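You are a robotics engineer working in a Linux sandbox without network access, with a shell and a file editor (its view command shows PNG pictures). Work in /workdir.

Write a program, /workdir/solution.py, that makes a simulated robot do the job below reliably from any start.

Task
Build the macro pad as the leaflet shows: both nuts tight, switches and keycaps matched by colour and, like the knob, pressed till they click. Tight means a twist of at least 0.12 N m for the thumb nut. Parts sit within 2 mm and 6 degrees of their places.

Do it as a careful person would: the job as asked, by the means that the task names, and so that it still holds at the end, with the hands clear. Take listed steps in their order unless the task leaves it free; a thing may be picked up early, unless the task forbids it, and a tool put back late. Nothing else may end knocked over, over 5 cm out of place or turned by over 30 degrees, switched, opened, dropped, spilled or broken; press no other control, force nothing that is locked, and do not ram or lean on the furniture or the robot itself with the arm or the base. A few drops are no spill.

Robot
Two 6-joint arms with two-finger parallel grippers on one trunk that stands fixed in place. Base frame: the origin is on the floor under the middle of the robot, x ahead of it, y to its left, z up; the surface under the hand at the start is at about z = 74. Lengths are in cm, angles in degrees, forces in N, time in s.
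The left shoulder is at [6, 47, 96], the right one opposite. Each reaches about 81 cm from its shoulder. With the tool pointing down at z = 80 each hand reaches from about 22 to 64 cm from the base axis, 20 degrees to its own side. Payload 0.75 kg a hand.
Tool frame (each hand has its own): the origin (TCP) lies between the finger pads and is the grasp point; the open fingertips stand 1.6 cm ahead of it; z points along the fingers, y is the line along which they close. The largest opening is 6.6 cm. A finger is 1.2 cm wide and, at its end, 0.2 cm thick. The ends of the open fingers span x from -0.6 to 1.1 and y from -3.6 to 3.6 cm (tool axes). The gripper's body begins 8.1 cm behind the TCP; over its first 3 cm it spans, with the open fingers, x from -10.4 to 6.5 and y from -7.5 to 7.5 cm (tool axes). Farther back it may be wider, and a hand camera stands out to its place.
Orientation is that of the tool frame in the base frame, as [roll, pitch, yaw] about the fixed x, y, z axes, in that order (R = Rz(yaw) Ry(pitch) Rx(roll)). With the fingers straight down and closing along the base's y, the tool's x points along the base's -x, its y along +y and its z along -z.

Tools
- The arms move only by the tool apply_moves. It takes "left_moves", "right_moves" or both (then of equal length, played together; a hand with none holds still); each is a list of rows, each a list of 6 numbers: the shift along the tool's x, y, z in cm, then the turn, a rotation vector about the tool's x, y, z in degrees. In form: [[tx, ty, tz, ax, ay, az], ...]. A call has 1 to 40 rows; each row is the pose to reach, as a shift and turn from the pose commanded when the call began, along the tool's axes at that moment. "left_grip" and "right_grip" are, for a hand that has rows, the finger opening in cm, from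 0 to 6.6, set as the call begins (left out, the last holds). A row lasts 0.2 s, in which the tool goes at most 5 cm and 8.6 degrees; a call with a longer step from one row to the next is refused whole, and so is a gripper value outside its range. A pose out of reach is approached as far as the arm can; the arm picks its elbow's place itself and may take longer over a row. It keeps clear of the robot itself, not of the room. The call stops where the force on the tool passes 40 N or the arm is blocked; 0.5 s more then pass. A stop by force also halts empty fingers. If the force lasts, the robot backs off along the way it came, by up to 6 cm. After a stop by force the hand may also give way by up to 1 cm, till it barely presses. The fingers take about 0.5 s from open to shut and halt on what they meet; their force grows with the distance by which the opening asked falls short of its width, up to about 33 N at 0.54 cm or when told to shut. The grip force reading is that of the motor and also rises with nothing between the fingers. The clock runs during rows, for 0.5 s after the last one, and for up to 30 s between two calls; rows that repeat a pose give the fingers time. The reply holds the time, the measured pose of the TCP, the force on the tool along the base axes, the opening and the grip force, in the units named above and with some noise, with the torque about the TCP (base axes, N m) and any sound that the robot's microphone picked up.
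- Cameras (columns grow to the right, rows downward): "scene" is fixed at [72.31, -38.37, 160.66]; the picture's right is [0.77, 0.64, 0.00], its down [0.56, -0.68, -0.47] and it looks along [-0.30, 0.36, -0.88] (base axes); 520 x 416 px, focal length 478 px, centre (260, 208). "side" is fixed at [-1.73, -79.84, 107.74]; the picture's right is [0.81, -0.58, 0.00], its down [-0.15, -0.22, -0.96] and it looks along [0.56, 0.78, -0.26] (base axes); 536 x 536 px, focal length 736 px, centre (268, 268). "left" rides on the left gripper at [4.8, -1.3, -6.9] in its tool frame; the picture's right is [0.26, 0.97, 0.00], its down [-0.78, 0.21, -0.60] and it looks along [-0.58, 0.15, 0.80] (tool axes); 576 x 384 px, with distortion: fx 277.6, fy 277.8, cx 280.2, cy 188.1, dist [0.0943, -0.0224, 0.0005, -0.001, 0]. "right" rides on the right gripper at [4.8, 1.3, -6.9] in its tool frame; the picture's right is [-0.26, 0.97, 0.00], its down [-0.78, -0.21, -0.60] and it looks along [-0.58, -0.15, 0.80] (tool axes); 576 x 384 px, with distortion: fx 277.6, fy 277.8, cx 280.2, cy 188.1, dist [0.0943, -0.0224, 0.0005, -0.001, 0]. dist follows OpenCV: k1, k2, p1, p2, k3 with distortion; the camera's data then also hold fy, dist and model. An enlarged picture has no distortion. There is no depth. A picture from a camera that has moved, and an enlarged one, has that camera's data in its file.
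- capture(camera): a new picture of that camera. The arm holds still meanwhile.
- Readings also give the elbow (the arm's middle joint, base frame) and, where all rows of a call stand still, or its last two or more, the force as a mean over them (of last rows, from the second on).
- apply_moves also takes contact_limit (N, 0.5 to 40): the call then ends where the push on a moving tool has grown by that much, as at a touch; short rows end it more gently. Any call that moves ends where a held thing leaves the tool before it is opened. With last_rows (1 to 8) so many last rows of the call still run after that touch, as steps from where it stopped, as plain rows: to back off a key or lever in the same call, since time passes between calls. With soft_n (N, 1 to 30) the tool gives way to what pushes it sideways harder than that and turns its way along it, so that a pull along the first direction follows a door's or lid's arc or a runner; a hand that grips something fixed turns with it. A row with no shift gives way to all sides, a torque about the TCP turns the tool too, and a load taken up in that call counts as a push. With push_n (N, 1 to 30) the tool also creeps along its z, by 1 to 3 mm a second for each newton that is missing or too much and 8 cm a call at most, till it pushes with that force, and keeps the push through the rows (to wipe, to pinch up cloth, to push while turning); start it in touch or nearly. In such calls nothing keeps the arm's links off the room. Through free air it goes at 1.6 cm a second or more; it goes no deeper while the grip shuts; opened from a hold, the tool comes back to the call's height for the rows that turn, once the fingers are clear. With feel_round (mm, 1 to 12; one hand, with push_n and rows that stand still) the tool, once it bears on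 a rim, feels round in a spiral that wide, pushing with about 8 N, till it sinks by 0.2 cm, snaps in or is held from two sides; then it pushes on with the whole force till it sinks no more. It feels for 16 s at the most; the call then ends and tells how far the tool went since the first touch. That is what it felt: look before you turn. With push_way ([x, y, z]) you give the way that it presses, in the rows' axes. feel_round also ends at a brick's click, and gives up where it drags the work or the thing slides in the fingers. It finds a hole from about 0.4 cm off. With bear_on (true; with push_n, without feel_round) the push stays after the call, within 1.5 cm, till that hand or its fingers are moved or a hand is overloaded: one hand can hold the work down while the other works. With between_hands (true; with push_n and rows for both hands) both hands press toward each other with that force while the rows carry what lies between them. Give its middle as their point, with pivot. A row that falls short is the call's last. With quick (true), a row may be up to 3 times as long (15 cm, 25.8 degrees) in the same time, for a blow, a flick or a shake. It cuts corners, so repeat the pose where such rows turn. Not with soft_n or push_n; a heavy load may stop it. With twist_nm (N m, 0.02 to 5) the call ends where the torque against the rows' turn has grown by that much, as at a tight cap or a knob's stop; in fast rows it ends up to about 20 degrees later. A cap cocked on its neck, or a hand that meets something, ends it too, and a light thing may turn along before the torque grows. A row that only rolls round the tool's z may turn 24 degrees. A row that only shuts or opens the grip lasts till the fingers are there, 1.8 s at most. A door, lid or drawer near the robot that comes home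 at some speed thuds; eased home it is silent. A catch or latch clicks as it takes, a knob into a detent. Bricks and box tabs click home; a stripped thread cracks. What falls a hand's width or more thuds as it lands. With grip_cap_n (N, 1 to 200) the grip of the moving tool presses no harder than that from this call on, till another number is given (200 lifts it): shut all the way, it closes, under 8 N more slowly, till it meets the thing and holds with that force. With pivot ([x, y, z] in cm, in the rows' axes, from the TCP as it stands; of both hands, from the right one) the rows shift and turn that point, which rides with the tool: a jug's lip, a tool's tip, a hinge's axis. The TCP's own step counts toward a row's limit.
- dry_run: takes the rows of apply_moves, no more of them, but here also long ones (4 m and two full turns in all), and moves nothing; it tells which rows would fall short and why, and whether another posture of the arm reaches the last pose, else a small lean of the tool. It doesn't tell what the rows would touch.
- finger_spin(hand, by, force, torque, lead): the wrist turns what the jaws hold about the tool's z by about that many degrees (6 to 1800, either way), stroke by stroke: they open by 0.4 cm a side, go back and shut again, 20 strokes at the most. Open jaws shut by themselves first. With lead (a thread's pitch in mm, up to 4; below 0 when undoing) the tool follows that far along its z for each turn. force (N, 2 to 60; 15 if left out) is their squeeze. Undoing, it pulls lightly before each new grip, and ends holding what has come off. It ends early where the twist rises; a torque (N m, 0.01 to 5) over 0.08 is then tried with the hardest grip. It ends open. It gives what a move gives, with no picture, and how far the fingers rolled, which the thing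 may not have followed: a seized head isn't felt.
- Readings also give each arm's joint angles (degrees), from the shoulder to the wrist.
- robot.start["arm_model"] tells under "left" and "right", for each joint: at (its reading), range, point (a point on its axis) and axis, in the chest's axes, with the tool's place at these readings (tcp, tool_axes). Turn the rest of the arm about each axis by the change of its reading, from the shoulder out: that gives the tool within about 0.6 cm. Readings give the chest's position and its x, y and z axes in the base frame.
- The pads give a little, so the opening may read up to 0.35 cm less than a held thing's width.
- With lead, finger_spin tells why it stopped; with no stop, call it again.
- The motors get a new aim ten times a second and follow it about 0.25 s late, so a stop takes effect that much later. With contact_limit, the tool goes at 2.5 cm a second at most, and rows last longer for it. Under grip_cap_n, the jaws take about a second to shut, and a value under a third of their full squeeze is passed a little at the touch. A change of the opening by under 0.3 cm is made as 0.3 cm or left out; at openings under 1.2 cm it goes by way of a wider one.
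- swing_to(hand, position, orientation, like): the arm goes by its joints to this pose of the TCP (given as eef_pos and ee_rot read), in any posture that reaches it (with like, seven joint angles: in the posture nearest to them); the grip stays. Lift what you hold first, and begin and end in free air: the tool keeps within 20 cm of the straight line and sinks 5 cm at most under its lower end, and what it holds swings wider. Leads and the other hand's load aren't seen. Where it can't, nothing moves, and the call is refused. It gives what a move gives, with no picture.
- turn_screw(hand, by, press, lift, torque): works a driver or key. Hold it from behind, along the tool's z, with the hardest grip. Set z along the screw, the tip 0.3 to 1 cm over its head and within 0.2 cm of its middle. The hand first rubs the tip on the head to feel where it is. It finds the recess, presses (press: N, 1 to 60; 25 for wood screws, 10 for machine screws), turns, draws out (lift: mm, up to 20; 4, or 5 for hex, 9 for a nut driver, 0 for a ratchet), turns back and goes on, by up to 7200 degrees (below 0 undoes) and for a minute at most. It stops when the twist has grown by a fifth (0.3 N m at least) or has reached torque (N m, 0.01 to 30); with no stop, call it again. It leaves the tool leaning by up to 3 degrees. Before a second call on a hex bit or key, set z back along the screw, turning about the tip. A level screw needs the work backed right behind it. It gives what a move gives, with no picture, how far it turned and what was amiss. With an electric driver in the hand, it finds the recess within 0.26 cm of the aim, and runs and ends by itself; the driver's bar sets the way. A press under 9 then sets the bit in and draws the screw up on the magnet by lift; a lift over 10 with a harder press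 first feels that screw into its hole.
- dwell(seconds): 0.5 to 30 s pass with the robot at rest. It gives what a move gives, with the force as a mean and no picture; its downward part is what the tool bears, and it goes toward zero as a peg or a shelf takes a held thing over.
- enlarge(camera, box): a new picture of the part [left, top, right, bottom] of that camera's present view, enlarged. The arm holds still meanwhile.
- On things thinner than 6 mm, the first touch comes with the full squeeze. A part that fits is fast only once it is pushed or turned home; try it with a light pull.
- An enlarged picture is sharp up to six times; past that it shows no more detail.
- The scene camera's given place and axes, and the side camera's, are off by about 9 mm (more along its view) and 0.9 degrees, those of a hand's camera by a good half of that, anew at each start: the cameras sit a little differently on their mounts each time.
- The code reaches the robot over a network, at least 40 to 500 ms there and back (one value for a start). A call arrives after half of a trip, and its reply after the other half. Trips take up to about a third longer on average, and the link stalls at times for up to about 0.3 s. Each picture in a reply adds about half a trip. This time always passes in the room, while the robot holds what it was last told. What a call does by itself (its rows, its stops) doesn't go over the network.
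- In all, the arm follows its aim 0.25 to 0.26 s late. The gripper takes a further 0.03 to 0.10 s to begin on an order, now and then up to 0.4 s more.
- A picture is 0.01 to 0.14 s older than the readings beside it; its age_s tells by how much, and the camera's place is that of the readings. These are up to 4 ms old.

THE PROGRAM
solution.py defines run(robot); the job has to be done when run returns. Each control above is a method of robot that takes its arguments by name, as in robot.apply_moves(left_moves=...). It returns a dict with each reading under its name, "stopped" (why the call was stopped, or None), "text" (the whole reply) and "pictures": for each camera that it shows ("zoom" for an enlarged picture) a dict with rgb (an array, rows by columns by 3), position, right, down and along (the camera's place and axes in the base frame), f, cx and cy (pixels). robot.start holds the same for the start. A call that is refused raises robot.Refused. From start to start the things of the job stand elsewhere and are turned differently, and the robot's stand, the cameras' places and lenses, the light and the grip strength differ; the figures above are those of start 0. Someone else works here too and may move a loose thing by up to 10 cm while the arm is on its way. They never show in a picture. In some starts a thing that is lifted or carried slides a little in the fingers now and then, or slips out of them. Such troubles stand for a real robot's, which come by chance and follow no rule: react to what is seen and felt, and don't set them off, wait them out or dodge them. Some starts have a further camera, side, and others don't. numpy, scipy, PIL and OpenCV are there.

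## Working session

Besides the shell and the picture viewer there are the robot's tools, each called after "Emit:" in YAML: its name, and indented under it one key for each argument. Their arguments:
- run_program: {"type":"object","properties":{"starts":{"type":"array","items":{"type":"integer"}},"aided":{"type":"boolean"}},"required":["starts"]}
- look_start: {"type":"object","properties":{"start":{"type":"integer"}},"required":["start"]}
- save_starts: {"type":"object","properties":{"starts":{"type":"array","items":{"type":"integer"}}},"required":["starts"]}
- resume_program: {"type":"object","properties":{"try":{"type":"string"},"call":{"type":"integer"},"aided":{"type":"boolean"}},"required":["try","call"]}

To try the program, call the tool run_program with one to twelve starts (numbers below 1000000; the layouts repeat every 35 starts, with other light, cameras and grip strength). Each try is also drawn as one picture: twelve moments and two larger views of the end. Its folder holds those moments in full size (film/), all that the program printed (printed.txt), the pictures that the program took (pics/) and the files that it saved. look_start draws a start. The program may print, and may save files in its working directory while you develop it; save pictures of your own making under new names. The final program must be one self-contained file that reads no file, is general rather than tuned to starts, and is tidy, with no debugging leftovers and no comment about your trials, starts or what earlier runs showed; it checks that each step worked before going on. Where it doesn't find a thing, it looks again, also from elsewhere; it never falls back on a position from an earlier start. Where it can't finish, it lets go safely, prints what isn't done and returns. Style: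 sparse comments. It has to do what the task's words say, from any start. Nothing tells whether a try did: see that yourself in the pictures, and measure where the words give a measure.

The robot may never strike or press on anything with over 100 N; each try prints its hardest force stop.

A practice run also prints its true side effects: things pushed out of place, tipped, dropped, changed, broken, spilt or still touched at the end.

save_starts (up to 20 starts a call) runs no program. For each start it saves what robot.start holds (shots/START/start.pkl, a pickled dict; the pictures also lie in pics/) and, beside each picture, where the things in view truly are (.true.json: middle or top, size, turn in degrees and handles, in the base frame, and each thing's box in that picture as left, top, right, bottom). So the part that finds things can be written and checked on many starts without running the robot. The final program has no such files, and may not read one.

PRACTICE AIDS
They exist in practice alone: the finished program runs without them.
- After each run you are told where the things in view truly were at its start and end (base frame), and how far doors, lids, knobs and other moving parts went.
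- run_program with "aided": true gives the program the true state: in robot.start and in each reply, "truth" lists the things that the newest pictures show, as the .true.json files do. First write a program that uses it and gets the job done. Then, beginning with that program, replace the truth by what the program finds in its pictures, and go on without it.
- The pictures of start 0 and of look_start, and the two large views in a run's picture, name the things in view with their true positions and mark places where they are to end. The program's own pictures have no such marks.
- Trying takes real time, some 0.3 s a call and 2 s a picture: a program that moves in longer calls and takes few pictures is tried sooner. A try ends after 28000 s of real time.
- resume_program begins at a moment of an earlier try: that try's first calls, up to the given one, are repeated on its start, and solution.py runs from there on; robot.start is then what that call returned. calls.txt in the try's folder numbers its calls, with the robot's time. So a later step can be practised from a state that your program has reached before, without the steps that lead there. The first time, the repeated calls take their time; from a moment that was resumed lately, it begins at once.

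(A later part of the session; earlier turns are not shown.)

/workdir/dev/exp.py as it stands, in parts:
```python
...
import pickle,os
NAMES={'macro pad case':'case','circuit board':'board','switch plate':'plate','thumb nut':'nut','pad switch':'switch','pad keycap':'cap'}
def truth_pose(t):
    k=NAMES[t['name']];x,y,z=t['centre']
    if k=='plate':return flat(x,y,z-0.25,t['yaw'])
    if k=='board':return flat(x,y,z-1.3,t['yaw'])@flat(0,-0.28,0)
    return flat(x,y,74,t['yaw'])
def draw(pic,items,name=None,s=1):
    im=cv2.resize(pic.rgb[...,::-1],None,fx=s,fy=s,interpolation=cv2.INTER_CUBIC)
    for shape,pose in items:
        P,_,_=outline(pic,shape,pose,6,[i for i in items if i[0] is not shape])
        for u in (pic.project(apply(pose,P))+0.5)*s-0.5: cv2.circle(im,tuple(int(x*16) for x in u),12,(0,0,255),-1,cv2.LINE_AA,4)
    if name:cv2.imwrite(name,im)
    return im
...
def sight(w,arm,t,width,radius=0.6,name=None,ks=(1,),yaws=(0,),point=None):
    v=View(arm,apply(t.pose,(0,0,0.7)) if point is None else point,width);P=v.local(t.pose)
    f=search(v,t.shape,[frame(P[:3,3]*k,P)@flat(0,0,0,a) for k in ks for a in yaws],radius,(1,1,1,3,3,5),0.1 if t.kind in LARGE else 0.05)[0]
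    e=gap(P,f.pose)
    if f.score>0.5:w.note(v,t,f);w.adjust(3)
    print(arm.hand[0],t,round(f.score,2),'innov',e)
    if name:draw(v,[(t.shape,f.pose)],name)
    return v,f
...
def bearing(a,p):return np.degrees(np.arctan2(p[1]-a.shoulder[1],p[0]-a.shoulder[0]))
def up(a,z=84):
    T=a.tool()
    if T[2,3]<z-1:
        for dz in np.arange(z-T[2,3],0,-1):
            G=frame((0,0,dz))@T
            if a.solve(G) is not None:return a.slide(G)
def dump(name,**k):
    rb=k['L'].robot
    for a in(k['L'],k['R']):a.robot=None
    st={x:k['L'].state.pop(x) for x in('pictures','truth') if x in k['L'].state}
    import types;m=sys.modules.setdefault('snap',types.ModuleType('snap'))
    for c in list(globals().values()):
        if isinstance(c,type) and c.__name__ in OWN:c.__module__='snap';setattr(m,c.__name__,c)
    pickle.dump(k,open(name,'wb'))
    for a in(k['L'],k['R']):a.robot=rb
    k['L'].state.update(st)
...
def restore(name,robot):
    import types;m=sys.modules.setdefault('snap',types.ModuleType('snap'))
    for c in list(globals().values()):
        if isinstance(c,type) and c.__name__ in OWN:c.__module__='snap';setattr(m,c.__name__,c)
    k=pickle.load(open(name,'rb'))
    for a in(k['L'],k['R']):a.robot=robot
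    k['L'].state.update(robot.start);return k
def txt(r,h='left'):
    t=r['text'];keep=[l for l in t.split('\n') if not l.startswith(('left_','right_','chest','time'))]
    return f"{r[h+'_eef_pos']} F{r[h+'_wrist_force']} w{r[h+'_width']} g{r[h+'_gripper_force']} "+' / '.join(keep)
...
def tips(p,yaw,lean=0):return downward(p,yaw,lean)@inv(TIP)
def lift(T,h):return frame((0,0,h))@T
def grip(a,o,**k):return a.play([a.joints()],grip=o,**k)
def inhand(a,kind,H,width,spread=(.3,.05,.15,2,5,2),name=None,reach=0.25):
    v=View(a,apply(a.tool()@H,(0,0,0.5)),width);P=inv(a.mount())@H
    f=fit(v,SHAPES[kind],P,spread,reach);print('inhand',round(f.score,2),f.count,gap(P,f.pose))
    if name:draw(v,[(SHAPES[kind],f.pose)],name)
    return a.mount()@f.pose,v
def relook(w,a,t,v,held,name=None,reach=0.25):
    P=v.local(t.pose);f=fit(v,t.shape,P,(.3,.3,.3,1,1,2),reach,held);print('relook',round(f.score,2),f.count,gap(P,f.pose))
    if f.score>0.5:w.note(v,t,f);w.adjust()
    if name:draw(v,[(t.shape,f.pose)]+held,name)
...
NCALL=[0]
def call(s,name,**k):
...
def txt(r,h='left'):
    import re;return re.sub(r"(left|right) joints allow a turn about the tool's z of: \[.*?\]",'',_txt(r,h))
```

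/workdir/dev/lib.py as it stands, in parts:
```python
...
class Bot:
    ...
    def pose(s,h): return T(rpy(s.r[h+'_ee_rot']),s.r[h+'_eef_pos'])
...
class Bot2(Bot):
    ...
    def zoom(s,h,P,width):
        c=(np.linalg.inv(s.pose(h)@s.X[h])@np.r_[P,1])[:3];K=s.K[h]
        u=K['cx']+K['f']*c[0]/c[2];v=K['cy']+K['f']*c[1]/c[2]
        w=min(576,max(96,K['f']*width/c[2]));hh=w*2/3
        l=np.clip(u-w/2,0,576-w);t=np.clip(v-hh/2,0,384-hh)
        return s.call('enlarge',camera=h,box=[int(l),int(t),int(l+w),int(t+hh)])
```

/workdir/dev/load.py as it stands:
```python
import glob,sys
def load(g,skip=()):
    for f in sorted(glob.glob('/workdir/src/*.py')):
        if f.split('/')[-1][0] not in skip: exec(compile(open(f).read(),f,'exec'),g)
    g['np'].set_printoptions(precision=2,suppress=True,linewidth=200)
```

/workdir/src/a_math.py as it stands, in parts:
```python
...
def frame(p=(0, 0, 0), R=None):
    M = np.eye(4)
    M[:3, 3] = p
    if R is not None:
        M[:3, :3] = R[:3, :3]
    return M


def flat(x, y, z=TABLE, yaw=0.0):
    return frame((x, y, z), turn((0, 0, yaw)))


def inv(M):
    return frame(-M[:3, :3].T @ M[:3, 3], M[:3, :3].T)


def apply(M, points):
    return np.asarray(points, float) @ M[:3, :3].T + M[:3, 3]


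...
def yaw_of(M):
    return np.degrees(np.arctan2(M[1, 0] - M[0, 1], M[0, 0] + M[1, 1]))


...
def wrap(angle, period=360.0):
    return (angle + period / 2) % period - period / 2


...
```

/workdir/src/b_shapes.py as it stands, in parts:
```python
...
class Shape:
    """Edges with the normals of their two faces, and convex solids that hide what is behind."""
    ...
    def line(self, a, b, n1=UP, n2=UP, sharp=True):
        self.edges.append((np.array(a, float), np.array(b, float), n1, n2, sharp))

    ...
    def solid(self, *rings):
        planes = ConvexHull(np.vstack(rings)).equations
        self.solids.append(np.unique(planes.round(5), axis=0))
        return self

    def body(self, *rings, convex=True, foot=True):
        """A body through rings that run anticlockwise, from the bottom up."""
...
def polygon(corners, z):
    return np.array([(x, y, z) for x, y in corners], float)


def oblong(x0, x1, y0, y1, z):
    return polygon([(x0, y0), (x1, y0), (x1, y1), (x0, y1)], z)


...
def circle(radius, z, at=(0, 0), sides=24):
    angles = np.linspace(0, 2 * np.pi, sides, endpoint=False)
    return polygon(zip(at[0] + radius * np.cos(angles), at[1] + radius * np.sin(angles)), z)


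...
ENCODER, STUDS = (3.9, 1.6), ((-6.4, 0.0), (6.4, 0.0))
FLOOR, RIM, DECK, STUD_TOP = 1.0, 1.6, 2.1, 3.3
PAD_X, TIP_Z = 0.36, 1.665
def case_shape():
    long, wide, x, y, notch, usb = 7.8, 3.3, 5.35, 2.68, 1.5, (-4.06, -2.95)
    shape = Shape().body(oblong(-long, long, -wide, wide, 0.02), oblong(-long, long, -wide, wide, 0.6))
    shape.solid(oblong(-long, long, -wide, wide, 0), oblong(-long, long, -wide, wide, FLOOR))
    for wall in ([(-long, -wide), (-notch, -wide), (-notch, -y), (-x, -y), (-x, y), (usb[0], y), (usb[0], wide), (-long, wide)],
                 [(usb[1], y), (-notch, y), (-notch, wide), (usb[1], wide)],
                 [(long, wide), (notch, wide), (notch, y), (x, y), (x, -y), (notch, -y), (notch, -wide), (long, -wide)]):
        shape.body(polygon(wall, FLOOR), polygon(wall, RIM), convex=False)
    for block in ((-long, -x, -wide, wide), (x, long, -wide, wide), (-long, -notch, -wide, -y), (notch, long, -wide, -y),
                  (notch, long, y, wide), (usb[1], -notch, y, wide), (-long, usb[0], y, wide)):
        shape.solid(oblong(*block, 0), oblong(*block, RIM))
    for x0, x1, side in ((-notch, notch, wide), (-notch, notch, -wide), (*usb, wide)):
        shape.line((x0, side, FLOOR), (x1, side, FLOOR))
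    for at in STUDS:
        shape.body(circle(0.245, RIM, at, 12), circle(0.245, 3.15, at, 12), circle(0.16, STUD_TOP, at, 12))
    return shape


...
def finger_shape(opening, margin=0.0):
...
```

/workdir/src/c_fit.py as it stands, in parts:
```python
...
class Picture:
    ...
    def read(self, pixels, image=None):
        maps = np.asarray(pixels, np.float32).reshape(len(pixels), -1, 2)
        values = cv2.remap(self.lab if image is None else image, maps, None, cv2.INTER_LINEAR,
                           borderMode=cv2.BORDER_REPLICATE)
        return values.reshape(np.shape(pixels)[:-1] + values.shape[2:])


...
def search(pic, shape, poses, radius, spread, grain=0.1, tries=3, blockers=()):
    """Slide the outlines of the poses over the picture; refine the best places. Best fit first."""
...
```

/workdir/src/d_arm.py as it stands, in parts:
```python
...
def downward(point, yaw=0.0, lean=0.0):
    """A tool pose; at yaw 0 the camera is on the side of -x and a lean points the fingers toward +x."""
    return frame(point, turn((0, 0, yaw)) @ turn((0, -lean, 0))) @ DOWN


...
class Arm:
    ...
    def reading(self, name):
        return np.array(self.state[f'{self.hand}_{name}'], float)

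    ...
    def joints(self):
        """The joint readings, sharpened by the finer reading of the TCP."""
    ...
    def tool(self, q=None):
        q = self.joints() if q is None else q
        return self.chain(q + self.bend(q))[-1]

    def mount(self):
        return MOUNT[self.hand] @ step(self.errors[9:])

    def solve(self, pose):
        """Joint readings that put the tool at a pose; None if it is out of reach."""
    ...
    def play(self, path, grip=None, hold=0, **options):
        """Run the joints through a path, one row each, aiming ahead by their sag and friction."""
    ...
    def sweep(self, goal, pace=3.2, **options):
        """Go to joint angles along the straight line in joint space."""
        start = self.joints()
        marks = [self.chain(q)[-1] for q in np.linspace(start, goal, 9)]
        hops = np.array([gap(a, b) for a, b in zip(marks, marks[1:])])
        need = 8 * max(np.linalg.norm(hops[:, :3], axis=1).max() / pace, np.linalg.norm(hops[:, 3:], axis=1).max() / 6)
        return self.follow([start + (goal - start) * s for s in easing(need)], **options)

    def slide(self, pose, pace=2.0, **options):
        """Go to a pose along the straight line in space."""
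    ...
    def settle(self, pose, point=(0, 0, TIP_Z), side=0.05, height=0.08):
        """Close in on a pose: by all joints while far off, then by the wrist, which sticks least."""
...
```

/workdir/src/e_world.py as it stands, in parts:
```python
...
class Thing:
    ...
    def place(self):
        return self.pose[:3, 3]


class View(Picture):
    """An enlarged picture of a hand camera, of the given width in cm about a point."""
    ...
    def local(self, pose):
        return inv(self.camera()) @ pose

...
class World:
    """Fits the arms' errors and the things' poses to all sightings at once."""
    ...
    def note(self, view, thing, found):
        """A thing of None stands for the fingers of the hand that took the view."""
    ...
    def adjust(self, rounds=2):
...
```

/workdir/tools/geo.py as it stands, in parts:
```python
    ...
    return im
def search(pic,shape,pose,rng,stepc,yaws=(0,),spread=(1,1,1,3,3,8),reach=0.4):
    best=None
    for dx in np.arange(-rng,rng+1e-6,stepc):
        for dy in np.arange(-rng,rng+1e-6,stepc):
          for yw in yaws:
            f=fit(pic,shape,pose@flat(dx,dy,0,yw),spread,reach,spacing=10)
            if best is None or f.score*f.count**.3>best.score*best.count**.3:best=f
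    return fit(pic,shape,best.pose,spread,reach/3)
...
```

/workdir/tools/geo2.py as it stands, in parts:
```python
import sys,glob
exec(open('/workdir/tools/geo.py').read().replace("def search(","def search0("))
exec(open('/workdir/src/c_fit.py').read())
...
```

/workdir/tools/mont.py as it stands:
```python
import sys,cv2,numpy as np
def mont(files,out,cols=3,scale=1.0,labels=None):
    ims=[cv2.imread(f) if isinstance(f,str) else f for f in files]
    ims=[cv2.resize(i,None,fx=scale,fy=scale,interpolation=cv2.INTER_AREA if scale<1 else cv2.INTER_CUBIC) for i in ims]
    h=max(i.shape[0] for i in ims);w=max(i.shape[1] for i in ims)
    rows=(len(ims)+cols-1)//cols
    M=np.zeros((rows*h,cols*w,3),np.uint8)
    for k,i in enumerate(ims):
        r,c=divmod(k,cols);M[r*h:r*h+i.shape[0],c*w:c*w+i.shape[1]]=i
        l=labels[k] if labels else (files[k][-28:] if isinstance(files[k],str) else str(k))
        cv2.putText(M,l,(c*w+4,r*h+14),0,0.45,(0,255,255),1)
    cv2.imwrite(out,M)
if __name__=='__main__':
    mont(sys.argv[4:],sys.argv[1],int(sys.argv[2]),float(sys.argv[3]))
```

View /workdir/view/m1.png

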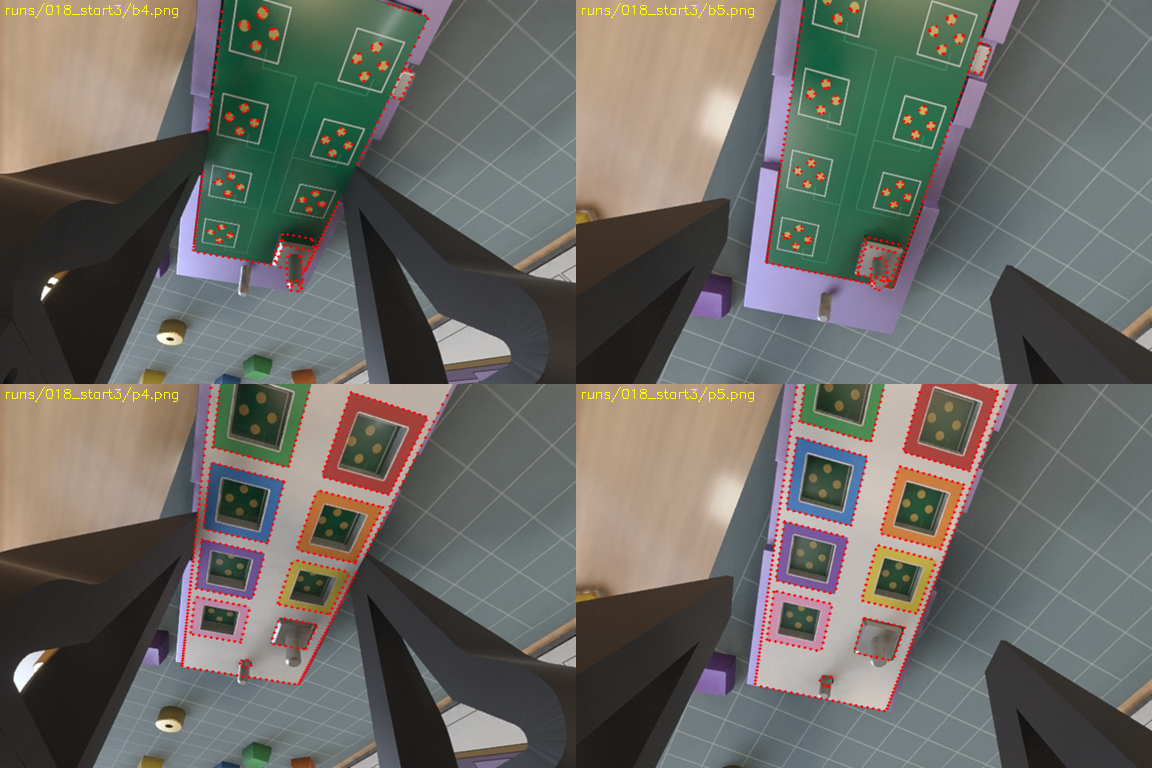

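```bash
cd /workdir && cat > /tmp/c.py <<'E'
import sys; sys.path.insert(0,'/workdir/dev')
from load import load; load(globals()); exec(open('/workdir/dev/exp.py').read())
for st in (5,15,32):
    log=pickle.load(open(f'/workdir/runs/007_start{st}/log.pkl','rb'));state=dict(log[0][2])
    class Rb:
        def enlarge(s,**k):return cur
    A={h:Arm(Rb(),state,h) for h in('left','right')};w=World(list(A.values()))
    for a in A.values(): a.call=lambda n,**k:(state.update(cur),cur)[1]
    T={t['name']:Thing(NAMES[t['name']],truth_pose(t),spread=(.04,.04,1,.2,.2,.3)) for t in log[0][2]['truth'][:3]}
    print([t['foot_top_z'] for t in log[0][2]['truth'][:3]])
    T['switch plate'].rest[2,3]=75.3;T['switch plate'].spread[2]=0.001
    for n,k,cur in log:
        if n=='swing_to':cmd=k
        if n!='enlarge':continue
        v=View(A[k['camera']],box=k['box']);t=T[k['what']];P=v.local(t.pose)
        f=search(v,t.shape,[P@flat(0,0,0,a) for a in(-4,0,4)],3.5,(1,1,1,4,4,4))[0]
        if f.score>0.6:w.note(v,t,f);w.adjust(1)
    w.adjust(5)
    print(st,[(str(t),t.place[2].round(3)) for t in T.values()]);print(A['left'].errors,A['right'].errors)
E
python3 /tmp/c.py
```

```text
[[74.0, 77.3], [74.0, 76.6], [75.3, 75.8]]
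5 [('case', np.float64(74.119)), ('board', np.float64(74.048)), ('plate', np.float64(75.3))]
[-1.37  0.99 -0.94  2.04  2.55  2.5  -0.19 -0.04  0.31  0.25 -0.15  0.51  0.11  0.3   0.07] [-1.09 -1.18  1.03  4.14 -0.89  1.44  0.5  -0.24 -0.56 -0.35  0.28 -1.54 -0.03  0.1   0.19]
[[74.0, 77.3], [74.0, 76.6], [75.3, 75.8]]
15 [('case', np.float64(74.052)), ('board', np.float64(73.913)), ('plate', np.float64(75.3))]
[-1.07 -0.4   0.24  3.05 -0.06 -0.89  0.14  0.03 -0.08 -0.07  0.19 -0.29  0.46 -0.1  -0.02] [-0.74 -0.57  0.42  2.02 -0.    0.24  0.16 -0.01  0.    0.1   0.63 -0.06 -0.47 -0.43 -0.32]
[[74.0, 77.3], [74.0, 76.6], [75.3, 75.8]]
32 [('case', np.float64(74.04)), ('board', np.float64(73.936)), ('plate', np.float64(75.301))]
[-1.24  1.19 -1.77  2.03  3.23 -1.42 -0.17  0.25  0.26 -0.12  0.44 -0.43 -0.41 -0.31 -0.15] [ 1.02 -0.27  0.76 -2.25 -1.18  0.74  0.14 -0.28 -0.02  0.09 -0.23 -0.78  0.01 -0.05 -0.01]
```

```bash
cd /workdir && ls runs/018_start3/pics | grep png | tr '\n' ' '; cat > /tmp/c.py <<'E'
import sys,json; sys.path.insert(0,'/workdir/dev');sys.path.insert(0,'/workdir/tools')
from load import load; load(globals()); exec(open('/workdir/dev/exp.py').read())
from mont import mont
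def pic(run,n):
    j=json.load(open(f'/workdir/runs/{run}/pics/{n:03d}_zoom.json'));j['rgb']=cv2.imread(f'/workdir/runs/{run}/pics/{n:03d}_zoom.png')[...,::-1]
    p=Picture(j);R=np.stack([j['right'],j['down'],j['along']],1);u,_,v=np.linalg.svd(R);p.cam=frame(j['position'],u@v);return p
import glob
ns=[int(f.split('/')[-1][:3]) for f in sorted(glob.glob('runs/018_start3/pics/*zoom.png'))];print(ns)
out=[]
for n,kind,z in((ns[4],'board',1.1),(ns[-1],'plate',1.65)):
    p=pic('018_start3',n);P=inv(p.cam)@flat(46.4,21.6,74+z,-75)
    f=search(p,SHAPES[kind],[frame(P[:3,3]*k,P)@flat(0,0,0,a) for k in(.9,.95,1,1.05,1.1) for a in(-4,0,4)],2,(1,1,1,3,3,3))[0]
    C=f.pose@frame((0,0,-z));g=fit(p,SHAPES['case'],C,(.3,.3,.3,.1,.1,1),0.15,[(SHAPES[kind],f.pose)])
    print(kind,f.score,g.score,g.count,gap(g.pose,f.pose))
    out.append(draw(p,[(SHAPES['case'],g.pose),(SHAPES[kind],f.pose)],s=1))
mont(out,'view/m1.png',2)
E
python3 /tmp/c.py
```

```text
054_zoom.png 058_zoom.png 068_zoom.png 072_zoom.png 081_zoom.png 085_zoom.png 089_zoom.png 097_zoom.png 101_zoom.png 107_zoom.png 110_zoom.png [54, 58, 68, 72, 81, 85, 89, 97, 101, 107, 110]
board 0.8241349211578965 0.47142243375585663 354 [-0.06 -0.    1.25  0.    0.06 -0.03]
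plate 0.963548689155269 0.8557728325188199 193 [-0.08  0.03  1.69  0.03  0.03 -0.05]
```

```bash
cd /workdir && cat > /tmp/c.py <<'E'
import sys,json; sys.path.insert(0,'/workdir/dev');sys.path.insert(0,'/workdir/tools')
exec(open('/workdir/tools/geo.py').read().replace("def search(","def search0(").replace("def load(","def loadpic(").replace("def draw(","def draw0("))
from load import load; load(globals()); exec(open('/workdir/dev/exp.py').read())
import inspect
def case(long=7.8,wide=3.3,x=5.35,y=2.68,notch=1.5,u0=-4.06,u1=-2.95,zb=0.2,br=0.77,FLOOR=1.2,RIM=1.8,sr=0.245,sh=3.15,tr=0.16,st=3.3,nf=1.2):
    usb=(u0,u1)
    shape = Shape().body(oblong(-long, long, -wide, wide, zb), oblong(-long, long, -wide, wide, br))
    shape.solid(oblong(-long, long, -wide, wide, zb), oblong(-long, long, -wide, wide, FLOOR))
    for wall in ([(-long, -wide), (-notch, -wide), (-notch, -y), (-x, -y), (-x, y), (usb[0], y), (usb[0], wide), (-long, wide)],
                 [(usb[1], y), (-notch, y), (-notch, wide), (usb[1], wide)],
                 [(long, wide), (notch, wide), (notch, y), (x, y), (x, -y), (notch, -y), (notch, -wide), (long, -wide)]):
        shape.body(polygon(wall, FLOOR), polygon(wall, RIM), convex=False)
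    for block in ((-long, -x, -wide, wide), (x, long, -wide, wide), (-long, -notch, -wide, -y), (notch, long, -wide, -y),
                  (notch, long, y, wide), (usb[1], -notch, y, wide), (-long, usb[0], y, wide)):
        shape.solid(oblong(*block, zb), oblong(*block, RIM))
    for x0, x1, side in ((-notch, notch, wide), (-notch, notch, -wide), (*usb, wide)):
        shape.line((x0, side, nf), (x1, side, nf))
    for at in STUDS:
        shape.body(circle(sr, RIM, at, 12), circle(sr, sh, at, 12), circle(tr, st, at, 12))
    return shape
pics=[];poses=[];sh=case()
for st in (5,15,32):
    log=pickle.load(open(f'/workdir/runs/007_start{st}/log.pkl','rb'));t=log[0][2]['truth'][0];c=0
    for n,k,r in log:
        if n!='enlarge' or k['what']!='macro pad case':continue
        z=r['pictures']['zoom'];p=Picture(z);R=np.stack([z['right'],z['down'],z['along']],1);u,_,v=np.linalg.svd(R);P=inv(frame(z['position'],u@v))@truth_pose(t)
        if P[2,3]>24 or c>=7:continue
        p.blockers=[(finger_shape(6.6,0.5),inv(MOUNT[k['camera']]))]
        f=search(p,sh,[P@flat(0,0,0,a) for a in(-4,0,4)],3.5,(1,1,1,4,4,4))[0]
        if f.score>0.7:pics.append(p);poses.append(f.pose);c+=1
print(len(pics))
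d={k:v.default for k,v in inspect.signature(case).parameters.items()}
par,poses=adjust(case,d,[k for k in d if k not in('RIM','long')],pics,poses,(4,3,2))
sh=case(**par);mont([draw(p,[(sh,q)]) for p,q in list(zip(pics,poses))[::5]][:4],'view/m1.png',2)
E
time python3 /tmp/c.py
```

```text
7
med res 0.12250679032896006 {'wide': (3.293, 0.001), 'x': (5.363, 0.001), 'y': (2.655, 0.002), 'notch': (1.515, 0.002), 'u0': (-4.073, 0.004), 'u1': (-2.947, 0.004), 'zb': (0.189, 0.006), 'br': (0.778, 0.005), 'FLOOR': (1.223, 0.002), 'sr': (0.254, 0.002), 'sh': (3.197, 0.011), 'tr': (0.151, 0.003), 'st': (3.338, 0.007), 'nf': (1.19, 0.003)}
real	0m6.310s
user	0m9.730s
sys	0m0.108s
```

```bash
cd /workdir && python3 - <<'E'
s=open('/workdir/src/b_shapes.py').read()
s=s.replace("1.0, 1.6, 2.1, 3.3","1.2, 1.8, 2.3, 3.3").replace("7.8, 3.3, 5.35, 2.68, 1.5, (-4.06, -2.95)","7.8, 3.3, 5.36, 2.66, 1.51, (-4.07, -2.95)")
s=s.replace("oblong(-long, long, -wide, wide, 0.02), oblong(-long, long, -wide, wide, 0.6)","oblong(-long, long, -wide, wide, 0.2), oblong(-long, long, -wide, wide, 0.79)")
s=s.replace("shape.solid(oblong(-long, long, -wide, wide, 0),","shape.solid(oblong(-long, long, -wide, wide, 0.2),").replace("oblong(*block, 0)","oblong(*block, 0.2)")
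s=s.replace("circle(0.245, RIM, at, 12), circle(0.245, 3.15, at, 12), circle(0.16, STUD_TOP, at, 12)","circle(0.25, RIM, at, 12), circle(0.25, 3.18, at, 12), circle(0.15, STUD_TOP, at, 12)")
open('/workdir/src/b_shapes.py','w').write(s)
E
cat >> dev/exp.py <<'E'
def fetch(w,a,t,yaw,tip,width,n,x=PAD_X):
    H0=inv(downward((0,0,tip),0)@inv(frame((x,0,TIP_Z))))
    def G():
        y=yaw if t.kind in ROUND else yaw+wrap(yaw_of(t.pose)-yaw,90)
        return flat(*t.place,y)@inv(H0)
    up(a,82);a.sweep(a.solve(lift(G(),4.5)),grip=width+1.4);sight(w,a,t,7,1.0,name=n+'1.png',yaws=(0,) if t.kind in ROUND else (-4,0,4))
    a.slide(lift(G(),1.0));a.settle(lift(G(),0.7));a.slide(G(),pace=0.3);print(a.settle(G(),side=0.08))
    r=grip(a,0,hold=2);print(txt(r,a.hand));H=inv(a.tool())@G()@H0;H[1,3]=0
    a.slide(lift(a.tool(),5));H,v=inhand(a,t.kind,H,5,(.2,.03,.06,1,5,2),n+'2.png');return H
E
cat > solution.py <<'E'
import sys; sys.path.insert(0,'/workdir/dev')
from load import load; load(globals()); exec(open('/workdir/dev/exp.py').read())
def run(robot):
    k=restore('/workdir/runs/018_start3/s.pkl',robot);L,R,w,T=k['L'],k['R'],k['w'],k['T']
    for s in w.sightings:
        if s[2] is not None and s[2].kind=='case':s[3][:]=s[3]@frame((0,0,-0.2))
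    pad=Thing('plate',flat(46.4,21.6,74+RIM,-75));w.adjust(3)
    sight(w,L,pad,20,0.4);print(pad.place)
    for i in(0,):
        nut=T[3+i];H=fetch(w,L,nut,-60,0.3,1.8,'n',x=0.15);print(H[:3,3])
        D=lambda:flat(*apply(pad.pose,(*STUDS[i],0.5)),-60)@inv(H)
        L.sweep(L.solve(lift(D(),5)));v=View(L,apply(pad.pose,(STUDS[i][0]*0.7,0,0.5)),12);relook(w,L,pad,v,[(nut.shape,inv(L.mount())@H)],'n3.png')
        L.slide(lift(D(),1.3));print(L.settle(lift(D(),1.3)))
        r=L.slide(lift(D(),-0.2),pace=0.15,contact_limit=5);print(txt(r),gap(D(),L.tool()))
        inhand(L,'nut',H,6,(.2,.03,.06,1,5,2),'n4.png')
        dump('s.pkl',L=L,R=R,w=w,T=T,pad=pad,H=H);print('calls',NCALL)
        for j in range(3):
            r=L.call('finger_spin',hand='left',by=720,force=15,torque=0.2,lead=0.8);print(txt(r),gap(D(),L.tool()))
            v=View(L,apply(D()@H,(0,0,0.5)),6);f=fit(v,nut.shape,v.local(D()@H@frame((0,0,0.4))),(.05,.05,.5,1,1,1));print(gap(v.local(D()@H),f.pose),f.score);draw(v,[(nut.shape,f.pose)],f'n{5+j}.png')
E
tail -1 runs/018_start3/calls.txt
```

```text
83 167.5 s enlarge
```

Emit:
resume_program:
  try: "018_start3"
  call: 83

```text
start 3: the program ran to its end; ended at 272 s after 24 calls; force stops 0; side effects: pad case is still touched; picture: runs/019_start3/film.png
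truly, at the start (base frame, cm): macro pad case middle [53.6, 16.0, 75.6], turned -85.0 degrees; circuit board middle [41.7, 43.9, 76.2], turned -85.0 degrees; switch plate middle [50.5, 38.7, 75.5], turned -78.0 degrees; thumb nut middle [39.5, 7.7, 74.5], turned 111.0 degrees; thumb nut middle [47.1, 5.1, 74.5], turned -47.0 degrees; pad switch middle [42.1, -6.2, 74.8], turned 56.0 degrees; pad switch middle [38.8, 1.1, 74.8], turned -158.0 degrees; pad switch middle [33.7, -0.8, 74.8], turned -27.0 degrees; pad switch middle [37.3, -20.4, 74.8], turned -96.0 degrees; pad switch middle [38.1, 12.7, 74.8], turned -51.0 degrees; pad switch middle [51.1, -9.7, 74.8], turned -108.0 degrees; pad switch middle [46.8, -8.6, 74.8], turned -51.0 degrees; pad keycap middle [43.7, 12.0, 74.6], turned -73.0 degrees; pad keycap middle [48.0, -3.6, 74.6], turned -90.0 degrees; pad keycap middle [54.1, -1.4, 74.6], turned -5.0 degrees; pad keycap middle [45.3, -13.4, 74.6], turned -162.0 degrees
truly, at the end (base frame, cm): macro pad case middle [44.5, 20.5, 75.6], turned -74.0 degrees; circuit board middle [44.8, 20.6, 76.5], turned -74.0 degrees; switch plate middle [44.5, 20.4, 76.0], turned -74.0 degrees; thumb nut middle [42.8, 26.6, 77.3], turned -84.0 degrees; thumb nut middle [47.1, 5.1, 74.5], turned -47.0 degrees; pad switch middle [42.1, -6.2, 74.8], turned 56.0 degrees; pad switch middle [38.8, 1.1, 74.8], turned -158.0 degrees; pad switch middle [33.7, -0.8, 74.8], turned -27.0 degrees; pad switch middle [37.3, -20.4, 74.8], turned -96.0 degrees; pad switch middle [38.1, 12.7, 74.8], turned -51.0 degrees; pad switch middle [51.1, -9.7, 74.8], turned -108.0 degrees; pad switch middle [46.8, -8.6, 74.8], turned -51.0 degrees; pad keycap middle [43.9, 11.2, 74.6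], turned -73.0 degrees; pad keycap middle [48.0, -3.6, 74.6], turned -90.0 degrees; pad keycap middle [54.1, -1.4, 74.6], turned -5.0 degrees; pad keycap middle [45.3, -13.4, 74.6], turned -162.0 degrees
l plate 0.96 innov [ 0.01 -0.08 -0.01  0.04 -0.33  0.12]
[46.3  21.59 75.8 ]
l nut 0.73 innov [ 0.01  0.12  0.13 -0.11  0.02 -0.24]
[ 0.03 -0.   -0.01 -0.06  0.02 -0.32]
[39.64, 7.55, 75.94] F[0.5, -0.6, -0.3] w1.67 g22.4 
inhand 0.73 282 [ 0.12  0.    0.03  0.   -0.05 -0.02]
[0.09 0.   1.93]
relook 0.94 341 [-0.    0.01  0.01  0.07 -0.17 -0.04]
[ 0.    0.05  0.01 -0.15 -0.08 -0.06]
  STOP 17 stopped in row 8 (left hand): the force on the tool changed by as much as was asked; the commanded pose now li
[44.81, 27.71, 79.03] F[-0.4, -1.0, 2.3] w1.67 g23.1  / stopped in row 8 (left hand): the force on the tool changed by as much as was asked; the commanded pose now lies on the row's line, as far along as the tool got [-0.08  0.01 -0.83 -0.12 -0.27 -0.02]
inhand 0.7 234 [-0.   -0.    0.01  0.06 -0.1   0.12]
calls [18]
  STOP 19 the grip shut on nothing
[45.62, 29.12, 77.38] F[0.3, 1.4, 0.9] w0.0 g18.0 fingers rolled: 121.0 / strokes: 3 / stopped: the grip shut on nothing [ 0.73  1.41  0.81 -1.08  0.92 45.88]
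[0.  0.  0.4 0.  0.  0. ] 0.0
  STOP 21 the jaws are shut, and hold nothing
[45.6, 29.12, 77.36] F[0.6, 1.4, 1.0] w0.0 g18.2 fingers rolled: 0.0 / strokes: 0 / stopped: the jaws are shut, and hold nothing [ 0.74  1.39  0.83 -1.02  0.94 45.88]
[-0.  -0.   0.4  0.   0.   0. ] 0.0
  STOP 23 the jaws are shut, and hold nothing
[45.59, 29.12, 77.34] F[1.4, 1.5, 0.9] w0.0 g18.1 fingers rolled: 0.0 / strokes: 0 / stopped: the jaws are shut, and hold nothing [ 0.75  1.39  0.85 -1.01  0.95 45.88]
[-0.   0.   0.4  0.   0.   0. ] 0.0
```

```bash
cd /workdir && r=runs/019_start3; python3 tools/mont.py view/m1.png 3 0.66 $r/n1.png $r/n2.png $r/n3.png $r/n4.png $r/n5.png $r/film/08*; ls $r/film; sed -n 15,20p $r/log.txt
```

```text
00_88s.png
01_96s.png
02_107s.png
03_115s.png
04_122s.png
05_136s.png
06_145s.png
07_163s.png
08_172s.png
09_182s.png
10_265s.png
11_272s.png
15 192s l apply_moves {'left_moves': '5 rows [ 0.35 -0.32  4.77  0.74  1.17  0.14]'} -> [44.8, 27.67, 79.58] F[0.8, -0.8, 0.9] w1.67 g22.9 
16 193s l apply_moves {'left_moves': '2 rows [-0.17  0.04 -0.12 -0.19 -0.03 -0.65]'} -> [44.72, 27.75, 79.51] F[-3.3, 1.5, 1.5] w1.67 g22.9 
17 195s l apply_moves {'contact_limit': 5, 'left_moves': '14 rows [ 0.2  -0.06  1.65  0.08  0.15 -0.07]'} -> [44.81, 27.71, 79.03] F[-0.4, -1.0, 2.3] w1.67 g23.1  / stopped in row 8 (left hand): the force on the tool changed by as much as was asked; the commanded pose now lies on the row's line, as far along as the tool got
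18 195s l enlarge {'camera': 'left', 'box': [199, 116, 357, 221]} -> 
19 265s l finger_spin {'hand': 'left', 'by': 720, 'force': 15, 'torque': 0.2, 'lead': 0.8} -> [45.62, 29.12, 77.38] F[0.3, 1.4, 0.9] w0.0 g18.0 fingers rolled: 121.0 / strokes: 3 / stopped: the grip shut on nothing
20 265s l enlarge {'camera': 'left', 'box': [176, 159, 332, 263]} -> 
```

View /workdir/view/m1.png

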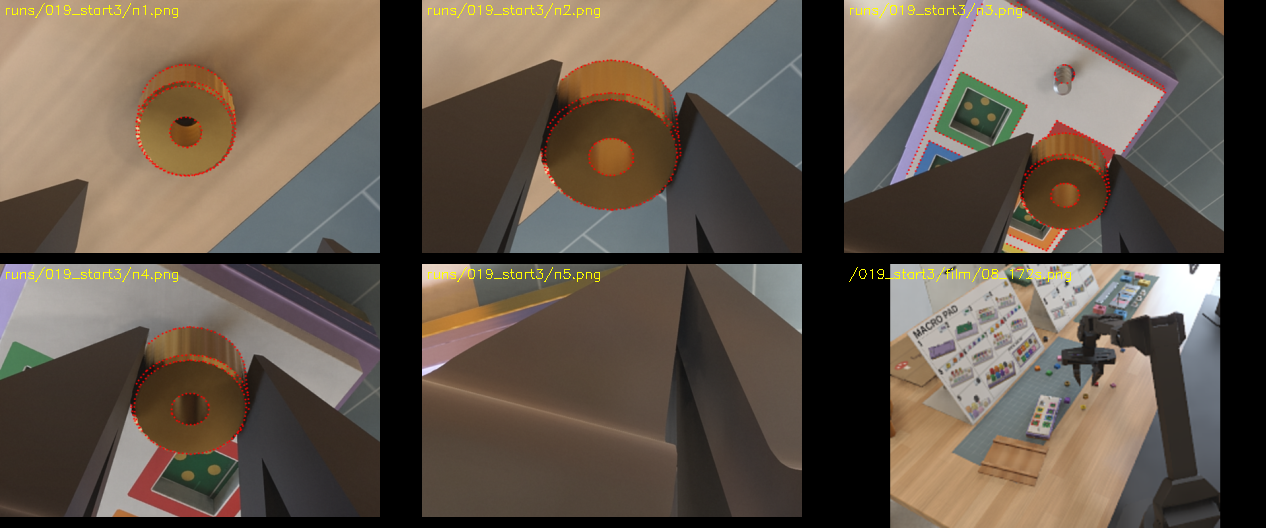

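```bash
cd /workdir && cat > solution.py <<'E'
import sys; sys.path.insert(0,'/workdir/dev')
from load import load; load(globals()); exec(open('/workdir/dev/exp.py').read())
def run(robot):
    k=restore('/workdir/runs/019_start3/s.pkl',robot);L,R,w,T,pad,H=k['L'],k['R'],k['w'],k['T'],k['pad'],k['H']
    sh=SHAPES['nut']
    def look(n):
        nonlocal pad
        N=pad.pose@frame((*STUDS[0],0.5));v=View(L,apply(pad.pose,(-5.5,0,0.8)),9)
        p2=Thing('plate',pad.pose);P=v.local(p2.pose);g=fit(v,p2.shape,P,(.3,.3,.3,1,1,2),0.3,[(sh,v.local(N@frame((0,0,0.4))))]);w.note(v,p2,g);w.adjust(1)
        N=g.pose@frame((*STUDS[0],0.5))
        f=max((fit(v,sh,N@frame((0,0,z)),(.03,.03,.5,.5,.5,1),0.12) for z in(0,.2,.4,.6,.8)),key=lambda f:f.score)
        print(n,'pad moved',gap(pad.pose,p2.pose)[[0,1,5]],round(g.score,2),'nut',gap(N,f.pose)[:5],round(f.score,2));pad=p2
        draw(v,[(sh,f.pose)],f'n{n}.png');return gap(N,f.pose)[2]
    grip(L,2.8,hold=1);L.slide(lift(L.tool(),2));h=look(0)
    b=bearing(L,pad.place)
    for j in range(8):
        at=lambda yaw,z:tips(apply(pad.pose,(*STUDS[0],0.5+z)),yaw)
        L.sweep(L.solve(at(b+100,h+1.5)));L.slide(at(b+100,h+0.35),pace=0.4);L.settle(at(b+100,h+0.35),side=0.08);r=grip(L,0,hold=1);print(txt(r))
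        r=L.play([L.solve(at(b+100-a,h+0.35-0.15*a/200)) for a in np.linspace(0,200,34)[1:]],twist_nm=0.2);print(txt(r),r['left_ft_torque'],wrap(yaw_of(L.tool()@DOWN)-b),gap(L.tool(),at(b-100,h+0.2))[:3])
        grip(L,2.8,hold=1);L.slide(lift(L.tool(),2));h=look(j+1)
        if r['stopped']:break
    dump('s.pkl',L=L,R=R,w=w,T=T,pad=pad)
E
```

```text
(no output)
```

Emit:
resume_program:
  try: "019_start3"
  call: 101

```text
start 3: the program ran to its end; ended at 406 s after 71 calls; force stops 0; side effects: none; picture: runs/020_start3/film.png
truly, at the start (base frame, cm): macro pad case middle [53.6, 16.0, 75.6], turned -85.0 degrees; circuit board middle [41.7, 43.9, 76.2], turned -85.0 degrees; switch plate middle [50.5, 38.7, 75.5], turned -78.0 degrees; thumb nut middle [39.5, 7.7, 74.5], turned 111.0 degrees; thumb nut middle [47.1, 5.1, 74.5], turned -47.0 degrees; pad switch middle [42.1, -6.2, 74.8], turned 56.0 degrees; pad switch middle [38.8, 1.1, 74.8], turned -158.0 degrees; pad switch middle [33.7, -0.8, 74.8], turned -27.0 degrees; pad switch middle [37.3, -20.4, 74.8], turned -96.0 degrees; pad switch middle [38.1, 12.7, 74.8], turned -51.0 degrees; pad switch middle [51.1, -9.7, 74.8], turned -108.0 degrees; pad switch middle [46.8, -8.6, 74.8], turned -51.0 degrees; pad keycap middle [43.7, 12.0, 74.6], turned -73.0 degrees; pad keycap middle [48.0, -3.6, 74.6], turned -90.0 degrees; pad keycap middle [54.1, -1.4, 74.6], turned -5.0 degrees; pad keycap middle [45.3, -13.4, 74.6], turned -162.0 degrees
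truly, at the end (base frame, cm): macro pad case middle [46.3, 21.6, 75.6], turned -75.0 degrees; circuit board middle [46.6, 21.7, 76.5], turned -74.0 degrees; switch plate middle [46.3, 21.7, 76.0], turned -75.0 degrees; thumb nut middle [44.6, 27.8, 76.9], turned -51.0 degrees; thumb nut middle [47.1, 5.1, 74.5], turned -47.0 degrees; pad switch middle [42.1, -6.2, 74.8], turned 56.0 degrees; pad switch middle [38.8, 1.1, 74.8], turned -158.0 degrees; pad switch middle [33.7, -0.8, 74.8], turned -27.0 degrees; pad switch middle [37.3, -20.4, 74.8], turned -96.0 degrees; pad switch middle [38.1, 12.7, 74.8], turned -51.0 degrees; pad switch middle [51.1, -9.7, 74.8], turned -108.0 degrees; pad switch middle [46.8, -8.6, 74.8], turned -51.0 degrees; pad keycap middle [43.7, 12.0, 74.6], turned -73.0 degrees; pad keycap middle [48.0, -3.6, 74.6], turned -90.0 degrees; pad keycap middle [54.1, -1.4, 74.6], turned -5.0 degrees; pad keycap middle [45.3, -13.4, 74.6], turned -162.0 degrees
0 pad moved [-0.05 -0.02 -0.1 ] 0.94 nut [ 0.04 -0.03  0.5   0.05  0.22] 0.8
[44.85, 28.24, 78.82] F[0.9, -0.2, -2.9] w1.67 g22.5 
[44.39, 27.47, 78.76] F[2.0, -1.1, -1.3] w1.67 g23.0  [0.01, -0.02, 0.11] -100.19773558004336 [ 0.16 -0.06  0.14]
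1 pad moved [ 0.04  0.05 -0.03] 0.91 nut [ 0.05 -0.03  0.41  0.25  0.27] 0.86
[44.87, 28.18, 78.72] F[0.0, -0.7, 0.0] w1.67 g23.1 
[44.44, 27.5, 78.65] F[1.9, -0.3, -2.0] w1.67 g23.3  [-0.02, -0.12, 0.05] -100.29920363412158 [ 0.13 -0.02  0.12]
2 pad moved [-0.   -0.   -0.03] 0.9 nut [ 0.06 -0.03  0.36  0.28  0.26] 0.85
[44.89, 28.19, 78.68] F[-0.5, 0.2, 0.0] w1.69 g22.9 
[44.48, 27.5, 78.64] F[2.5, -1.1, -3.5] w1.69 g22.8  [0.01, -0.12, 0.06] -100.31084371931503 [ 0.11 -0.06  0.14]
3 pad moved [ 0.01 -0.01 -0.06] 0.91 nut [ 0.06 -0.02  0.31  0.22  0.29] 0.86
[44.91, 28.18, 78.57] F[0.2, -0.4, 0.0] w1.67 g23.0 
[44.47, 27.52, 78.51] F[4.1, -1.9, -2.6] w1.67 g23.7  [0.08, 0.06, 0.05] -100.27317253131933 [ 0.1  -0.02  0.07]
4 pad moved [-0.02 -0.01  0.15] 0.89 nut [ 0.06 -0.02  0.27  0.28  0.31] 0.85
[44.86, 28.25, 78.61] F[-0.1, -0.5, 0.9] w1.67 g22.6 
[44.36, 27.46, 78.53] F[3.1, -2.5, -1.2] w1.67 g23.2  [0.0, 0.12, 0.08] -99.93287930752452 [ 0.21 -0.02  0.12]
5 pad moved [-0.   -0.01  0.17] 0.91 nut [ 0.05 -0.02  0.23  0.21  0.33] 0.85
[44.81, 28.22, 78.51] F[0.8, -1.8, 0.2] w1.69 g22.9 
[44.32, 27.48, 78.45] F[1.1, -0.8, -3.1] w1.69 g22.6  [-0.02, -0.17, 0.04] -100.12159143491574 [0.2  0.   0.08]
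6 pad moved [-0.   -0.02  0.12] 0.9 nut [ 0.05 -0.03  0.18  0.24  0.33] 0.85
[44.74, 28.19, 78.52] F[-1.3, 0.8, 0.4] w1.67 g23.3 
[44.32, 27.49, 78.44] F[2.9, -2.1, 0.1] w1.67 g22.7  [0.08, 0.22, 0.09] -99.92035070847406 [ 0.16 -0.01  0.12]
7 pad moved [-0.   -0.03  0.22] 0.91 nut [ 0.05 -0.02  0.14  0.34  0.28] 0.84
[44.75, 28.18, 78.47] F[-0.6, 0.3, -0.2] w1.67 g22.6 
[44.36, 27.5, 78.4] F[3.9, -1.1, -2.0] w1.67 g23.1  [-0.03, -0.13, 0.05] -100.11282436952233 [ 0.09 -0.06  0.13]
8 pad moved [ 0.01  0.01 -0.05] 0.88 nut [ 0.06 -0.02  0.08  0.3   0.36] 0.84
```

```bash
cd /workdir && python3 - <<'E'
s=open('/workdir/solution.py').read()
s=s.replace("019_start3","020_start3").replace(",k['pad'],k['H']",",k['pad']").replace("pad,H=k","pad=k").replace("grip(L,2.8,hold=1);L.slide(lift(L.tool(),2));h=look(0)","h=0.08")
s=s.replace("        grip(L,2.8,hold=1);L.slide(lift(L.tool(),2));h=look(j+1)\n","""        if r['stopped']:
            for i in range(8):
                print(txt(L.call('dwell',seconds=0.5)),L.reading('ft_torque'),L.joints()[5])
                L.play([L.joints()-[0,0,0,0,0,a] for a in(1.5,3)])
        grip(L,2.8,hold=1);L.slide(lift(L.tool(),2));h=look(j+1)
""")
open('/workdir/solution.py','w').write(s)
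E
tail -1 runs/020_start3/calls.txt
```

```text
172 405.6 s enlarge
```

Emit:
resume_program:
  try: "020_start3"
  call: 172

```text
start 3: the program ran to its end; ended at 636 s after 80 calls; force stops 0; side effects: none; picture: runs/021_start3/film.png
truly, at the start (base frame, cm): macro pad case middle [53.6, 16.0, 75.6], turned -85.0 degrees; circuit board middle [41.7, 43.9, 76.2], turned -85.0 degrees; switch plate middle [50.5, 38.7, 75.5], turned -78.0 degrees; thumb nut middle [39.5, 7.7, 74.5], turned 111.0 degrees; thumb nut middle [47.1, 5.1, 74.5], turned -47.0 degrees; pad switch middle [42.1, -6.2, 74.8], turned 56.0 degrees; pad switch middle [38.8, 1.1, 74.8], turned -158.0 degrees; pad switch middle [33.7, -0.8, 74.8], turned -27.0 degrees; pad switch middle [37.3, -20.4, 74.8], turned -96.0 degrees; pad switch middle [38.1, 12.7, 74.8], turned -51.0 degrees; pad switch middle [51.1, -9.7, 74.8], turned -108.0 degrees; pad switch middle [46.8, -8.6, 74.8], turned -51.0 degrees; pad keycap middle [43.7, 12.0, 74.6], turned -73.0 degrees; pad keycap middle [48.0, -3.6, 74.6], turned -90.0 degrees; pad keycap middle [54.1, -1.4, 74.6], turned -5.0 degrees; pad keycap middle [45.3, -13.4, 74.6], turned -162.0 degrees
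truly, at the end (base frame, cm): macro pad case middle [46.8, 21.8, 75.6], turned -77.0 degrees; circuit board middle [47.0, 21.9, 76.5], turned -77.0 degrees; switch plate middle [46.8, 21.8, 76.0], turned -77.0 degrees; thumb nut middle [45.3, 28.0, 76.8], turned 100.0 degrees; thumb nut middle [47.1, 5.1, 74.5], turned -47.0 degrees; pad switch middle [42.1, -6.2, 74.8], turned 56.0 degrees; pad switch middle [38.8, 1.1, 74.8], turned -158.0 degrees; pad switch middle [33.7, -0.8, 74.8], turned -27.0 degrees; pad switch middle [37.3, -20.4, 74.8], turned -96.0 degrees; pad switch middle [38.1, 12.7, 74.8], turned -51.0 degrees; pad switch middle [51.1, -9.7, 74.8], turned -108.0 degrees; pad switch middle [46.8, -8.6, 74.8], turned -51.0 degrees; pad keycap middle [43.7, 12.0, 74.6], turned -73.0 degrees; pad keycap middle [48.0, -3.6, 74.6], turned -90.0 degrees; pad keycap middle [54.1, -1.4, 74.6], turned -5.0 degrees; pad keycap middle [45.3, -13.4, 74.6], turned -162.0 degrees
 [ 0.22 -0.    0.09]
1 pad moved [-0.02 -0.06  0.33] 0.89 nut [ 0.05 -0.03  0.06  0.34  0.28] 0.85
[44.62, 28.16, 78.34] F[-0.7, 0.1, -0.6] w1.67 g23.4 
[44.16, 27.47, 78.28] F[2.2, -0.1, -3.8] w1.67 g22.6  [-0.08, -0.16, 0.03] -99.97113286732386 [0.18 0.01 0.09]
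2 pad moved [ 0.02 -0.04  0.31] 0.88 nut [ 0.04 -0.04  0.    0.32  0.29] 0.86
[44.55, 28.18, 78.28] F[-1.2, 0.8, -0.4] w1.69 g23.0 
[44.06, 27.38, 78.2] F[0.8, -1.4, -2.4] w1.69 g23.1  [-0.06, 0.0, 0.25] -99.70070739194364 [0.24 0.01 0.05]
3 pad moved [-0.05  0.01  0.14] 0.89 nut [ 0.04 -0.05 -0.04  0.35  0.27] 0.86
[44.6, 28.23, 78.27] F[-1.6, -0.4, 0.2] w1.67 g23.1 
[44.09, 27.43, 78.11] F[2.4, -2.0, -1.3] w1.69 g23.1  [0.0, 0.06, 0.23] -99.49384959435321 [ 0.21 -0.02  0.  ]
4 pad moved [-0.01  0.02 -0.12] 0.88 nut [ 0.04 -0.05 -0.03  0.38  0.25] 0.86
[44.64, 28.22, 78.27] F[1.4, -1.6, -0.1] w1.67 g22.8 
[44.24, 27.53, 78.17] F[4.0, -2.8, -4.0] w1.69 g23.2  [0.01, 0.08, 0.24] -99.41140376294302 [ 0.07 -0.06  0.06]
5 pad moved [ 0.05 -0.   -0.17] 0.89 nut [ 0.04 -0.05 -0.02  0.35  0.24] 0.86
[44.68, 28.24, 78.28] F[-0.8, 0.4, -0.4] w1.69 g23.5 
[44.24, 27.48, 78.11] F[4.5, -3.5, -0.9] w1.69 g22.7  [-0.01, 0.09, 0.25] -99.12455438861454 [ 0.09 -0.04 -0.  ]
6 pad moved [-0.01  0.02 -0.09] 0.9 nut [ 0.04 -0.05 -0.02  0.35  0.23] 0.84
[44.71, 28.21, 78.21] F[-1.1, -0.4, 0.4] w1.69 g23.1 
  STOP 61 stopped in row 30 (left hand): the held thing left the tool; the commanded pose is now the measured one
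[43.96, 26.54, 78.24] F[-2.1, 0.7, -0.2] w0.0 g17.6  / stopped in row 30 (left hand): the held thing left the tool; the commanded pose is now the measured one [-0.01, -0.04, -0.02] -81.66950415479516 [ 1.1  -0.12  0.12]
[43.96, 26.54, 78.25] F[-1.5, -0.2, 0.0] w0.0 g18.2  [ 0.03 -0.04 -0.02] -82.80597483647598
[43.96, 26.53, 78.1] F[-3.6, 0.6, 1.3] w0.0 g17.7  [ 0.02 -0.02  0.05] -85.56249356794305
[43.95, 26.5, 77.97] F[-3.0, -0.2, 0.7] w0.0 g18.5  [ 0.03 -0.02  0.03] -88.57862512234996
[43.93, 26.52, 77.95] F[-4.9, 2.1, 4.6] w0.0 g18.4  [ 0.02 -0.07  0.03] -91.40704317949998
[43.91, 26.53, 77.94] F[-2.1, 0.5, 10.2] w0.0 g18.5  [0.1  0.13 0.16] -93.88833710206919
[43.86, 26.54, 77.93] F[-3.8, 0.2, 9.0] w0.0 g18.4  [ 0.14 -0.01  0.15] -96.47143066900463
[43.81, 26.54, 77.93] F[-3.4, 0.7, 9.5] w0.0 g18.0  [0.1  0.04 0.16] -99.459905980825
[43.78, 26.56, 77.92] F[-3.7, 1.7, 6.9] w0.0 g18.5  [ 0.12 -0.03  0.05] -102.80945059453624
7 pad moved [ 0.02 -0.09 -3.05] 0.48 nut [-0.    0.    0.36 -0.04  0.02] 0.16
```

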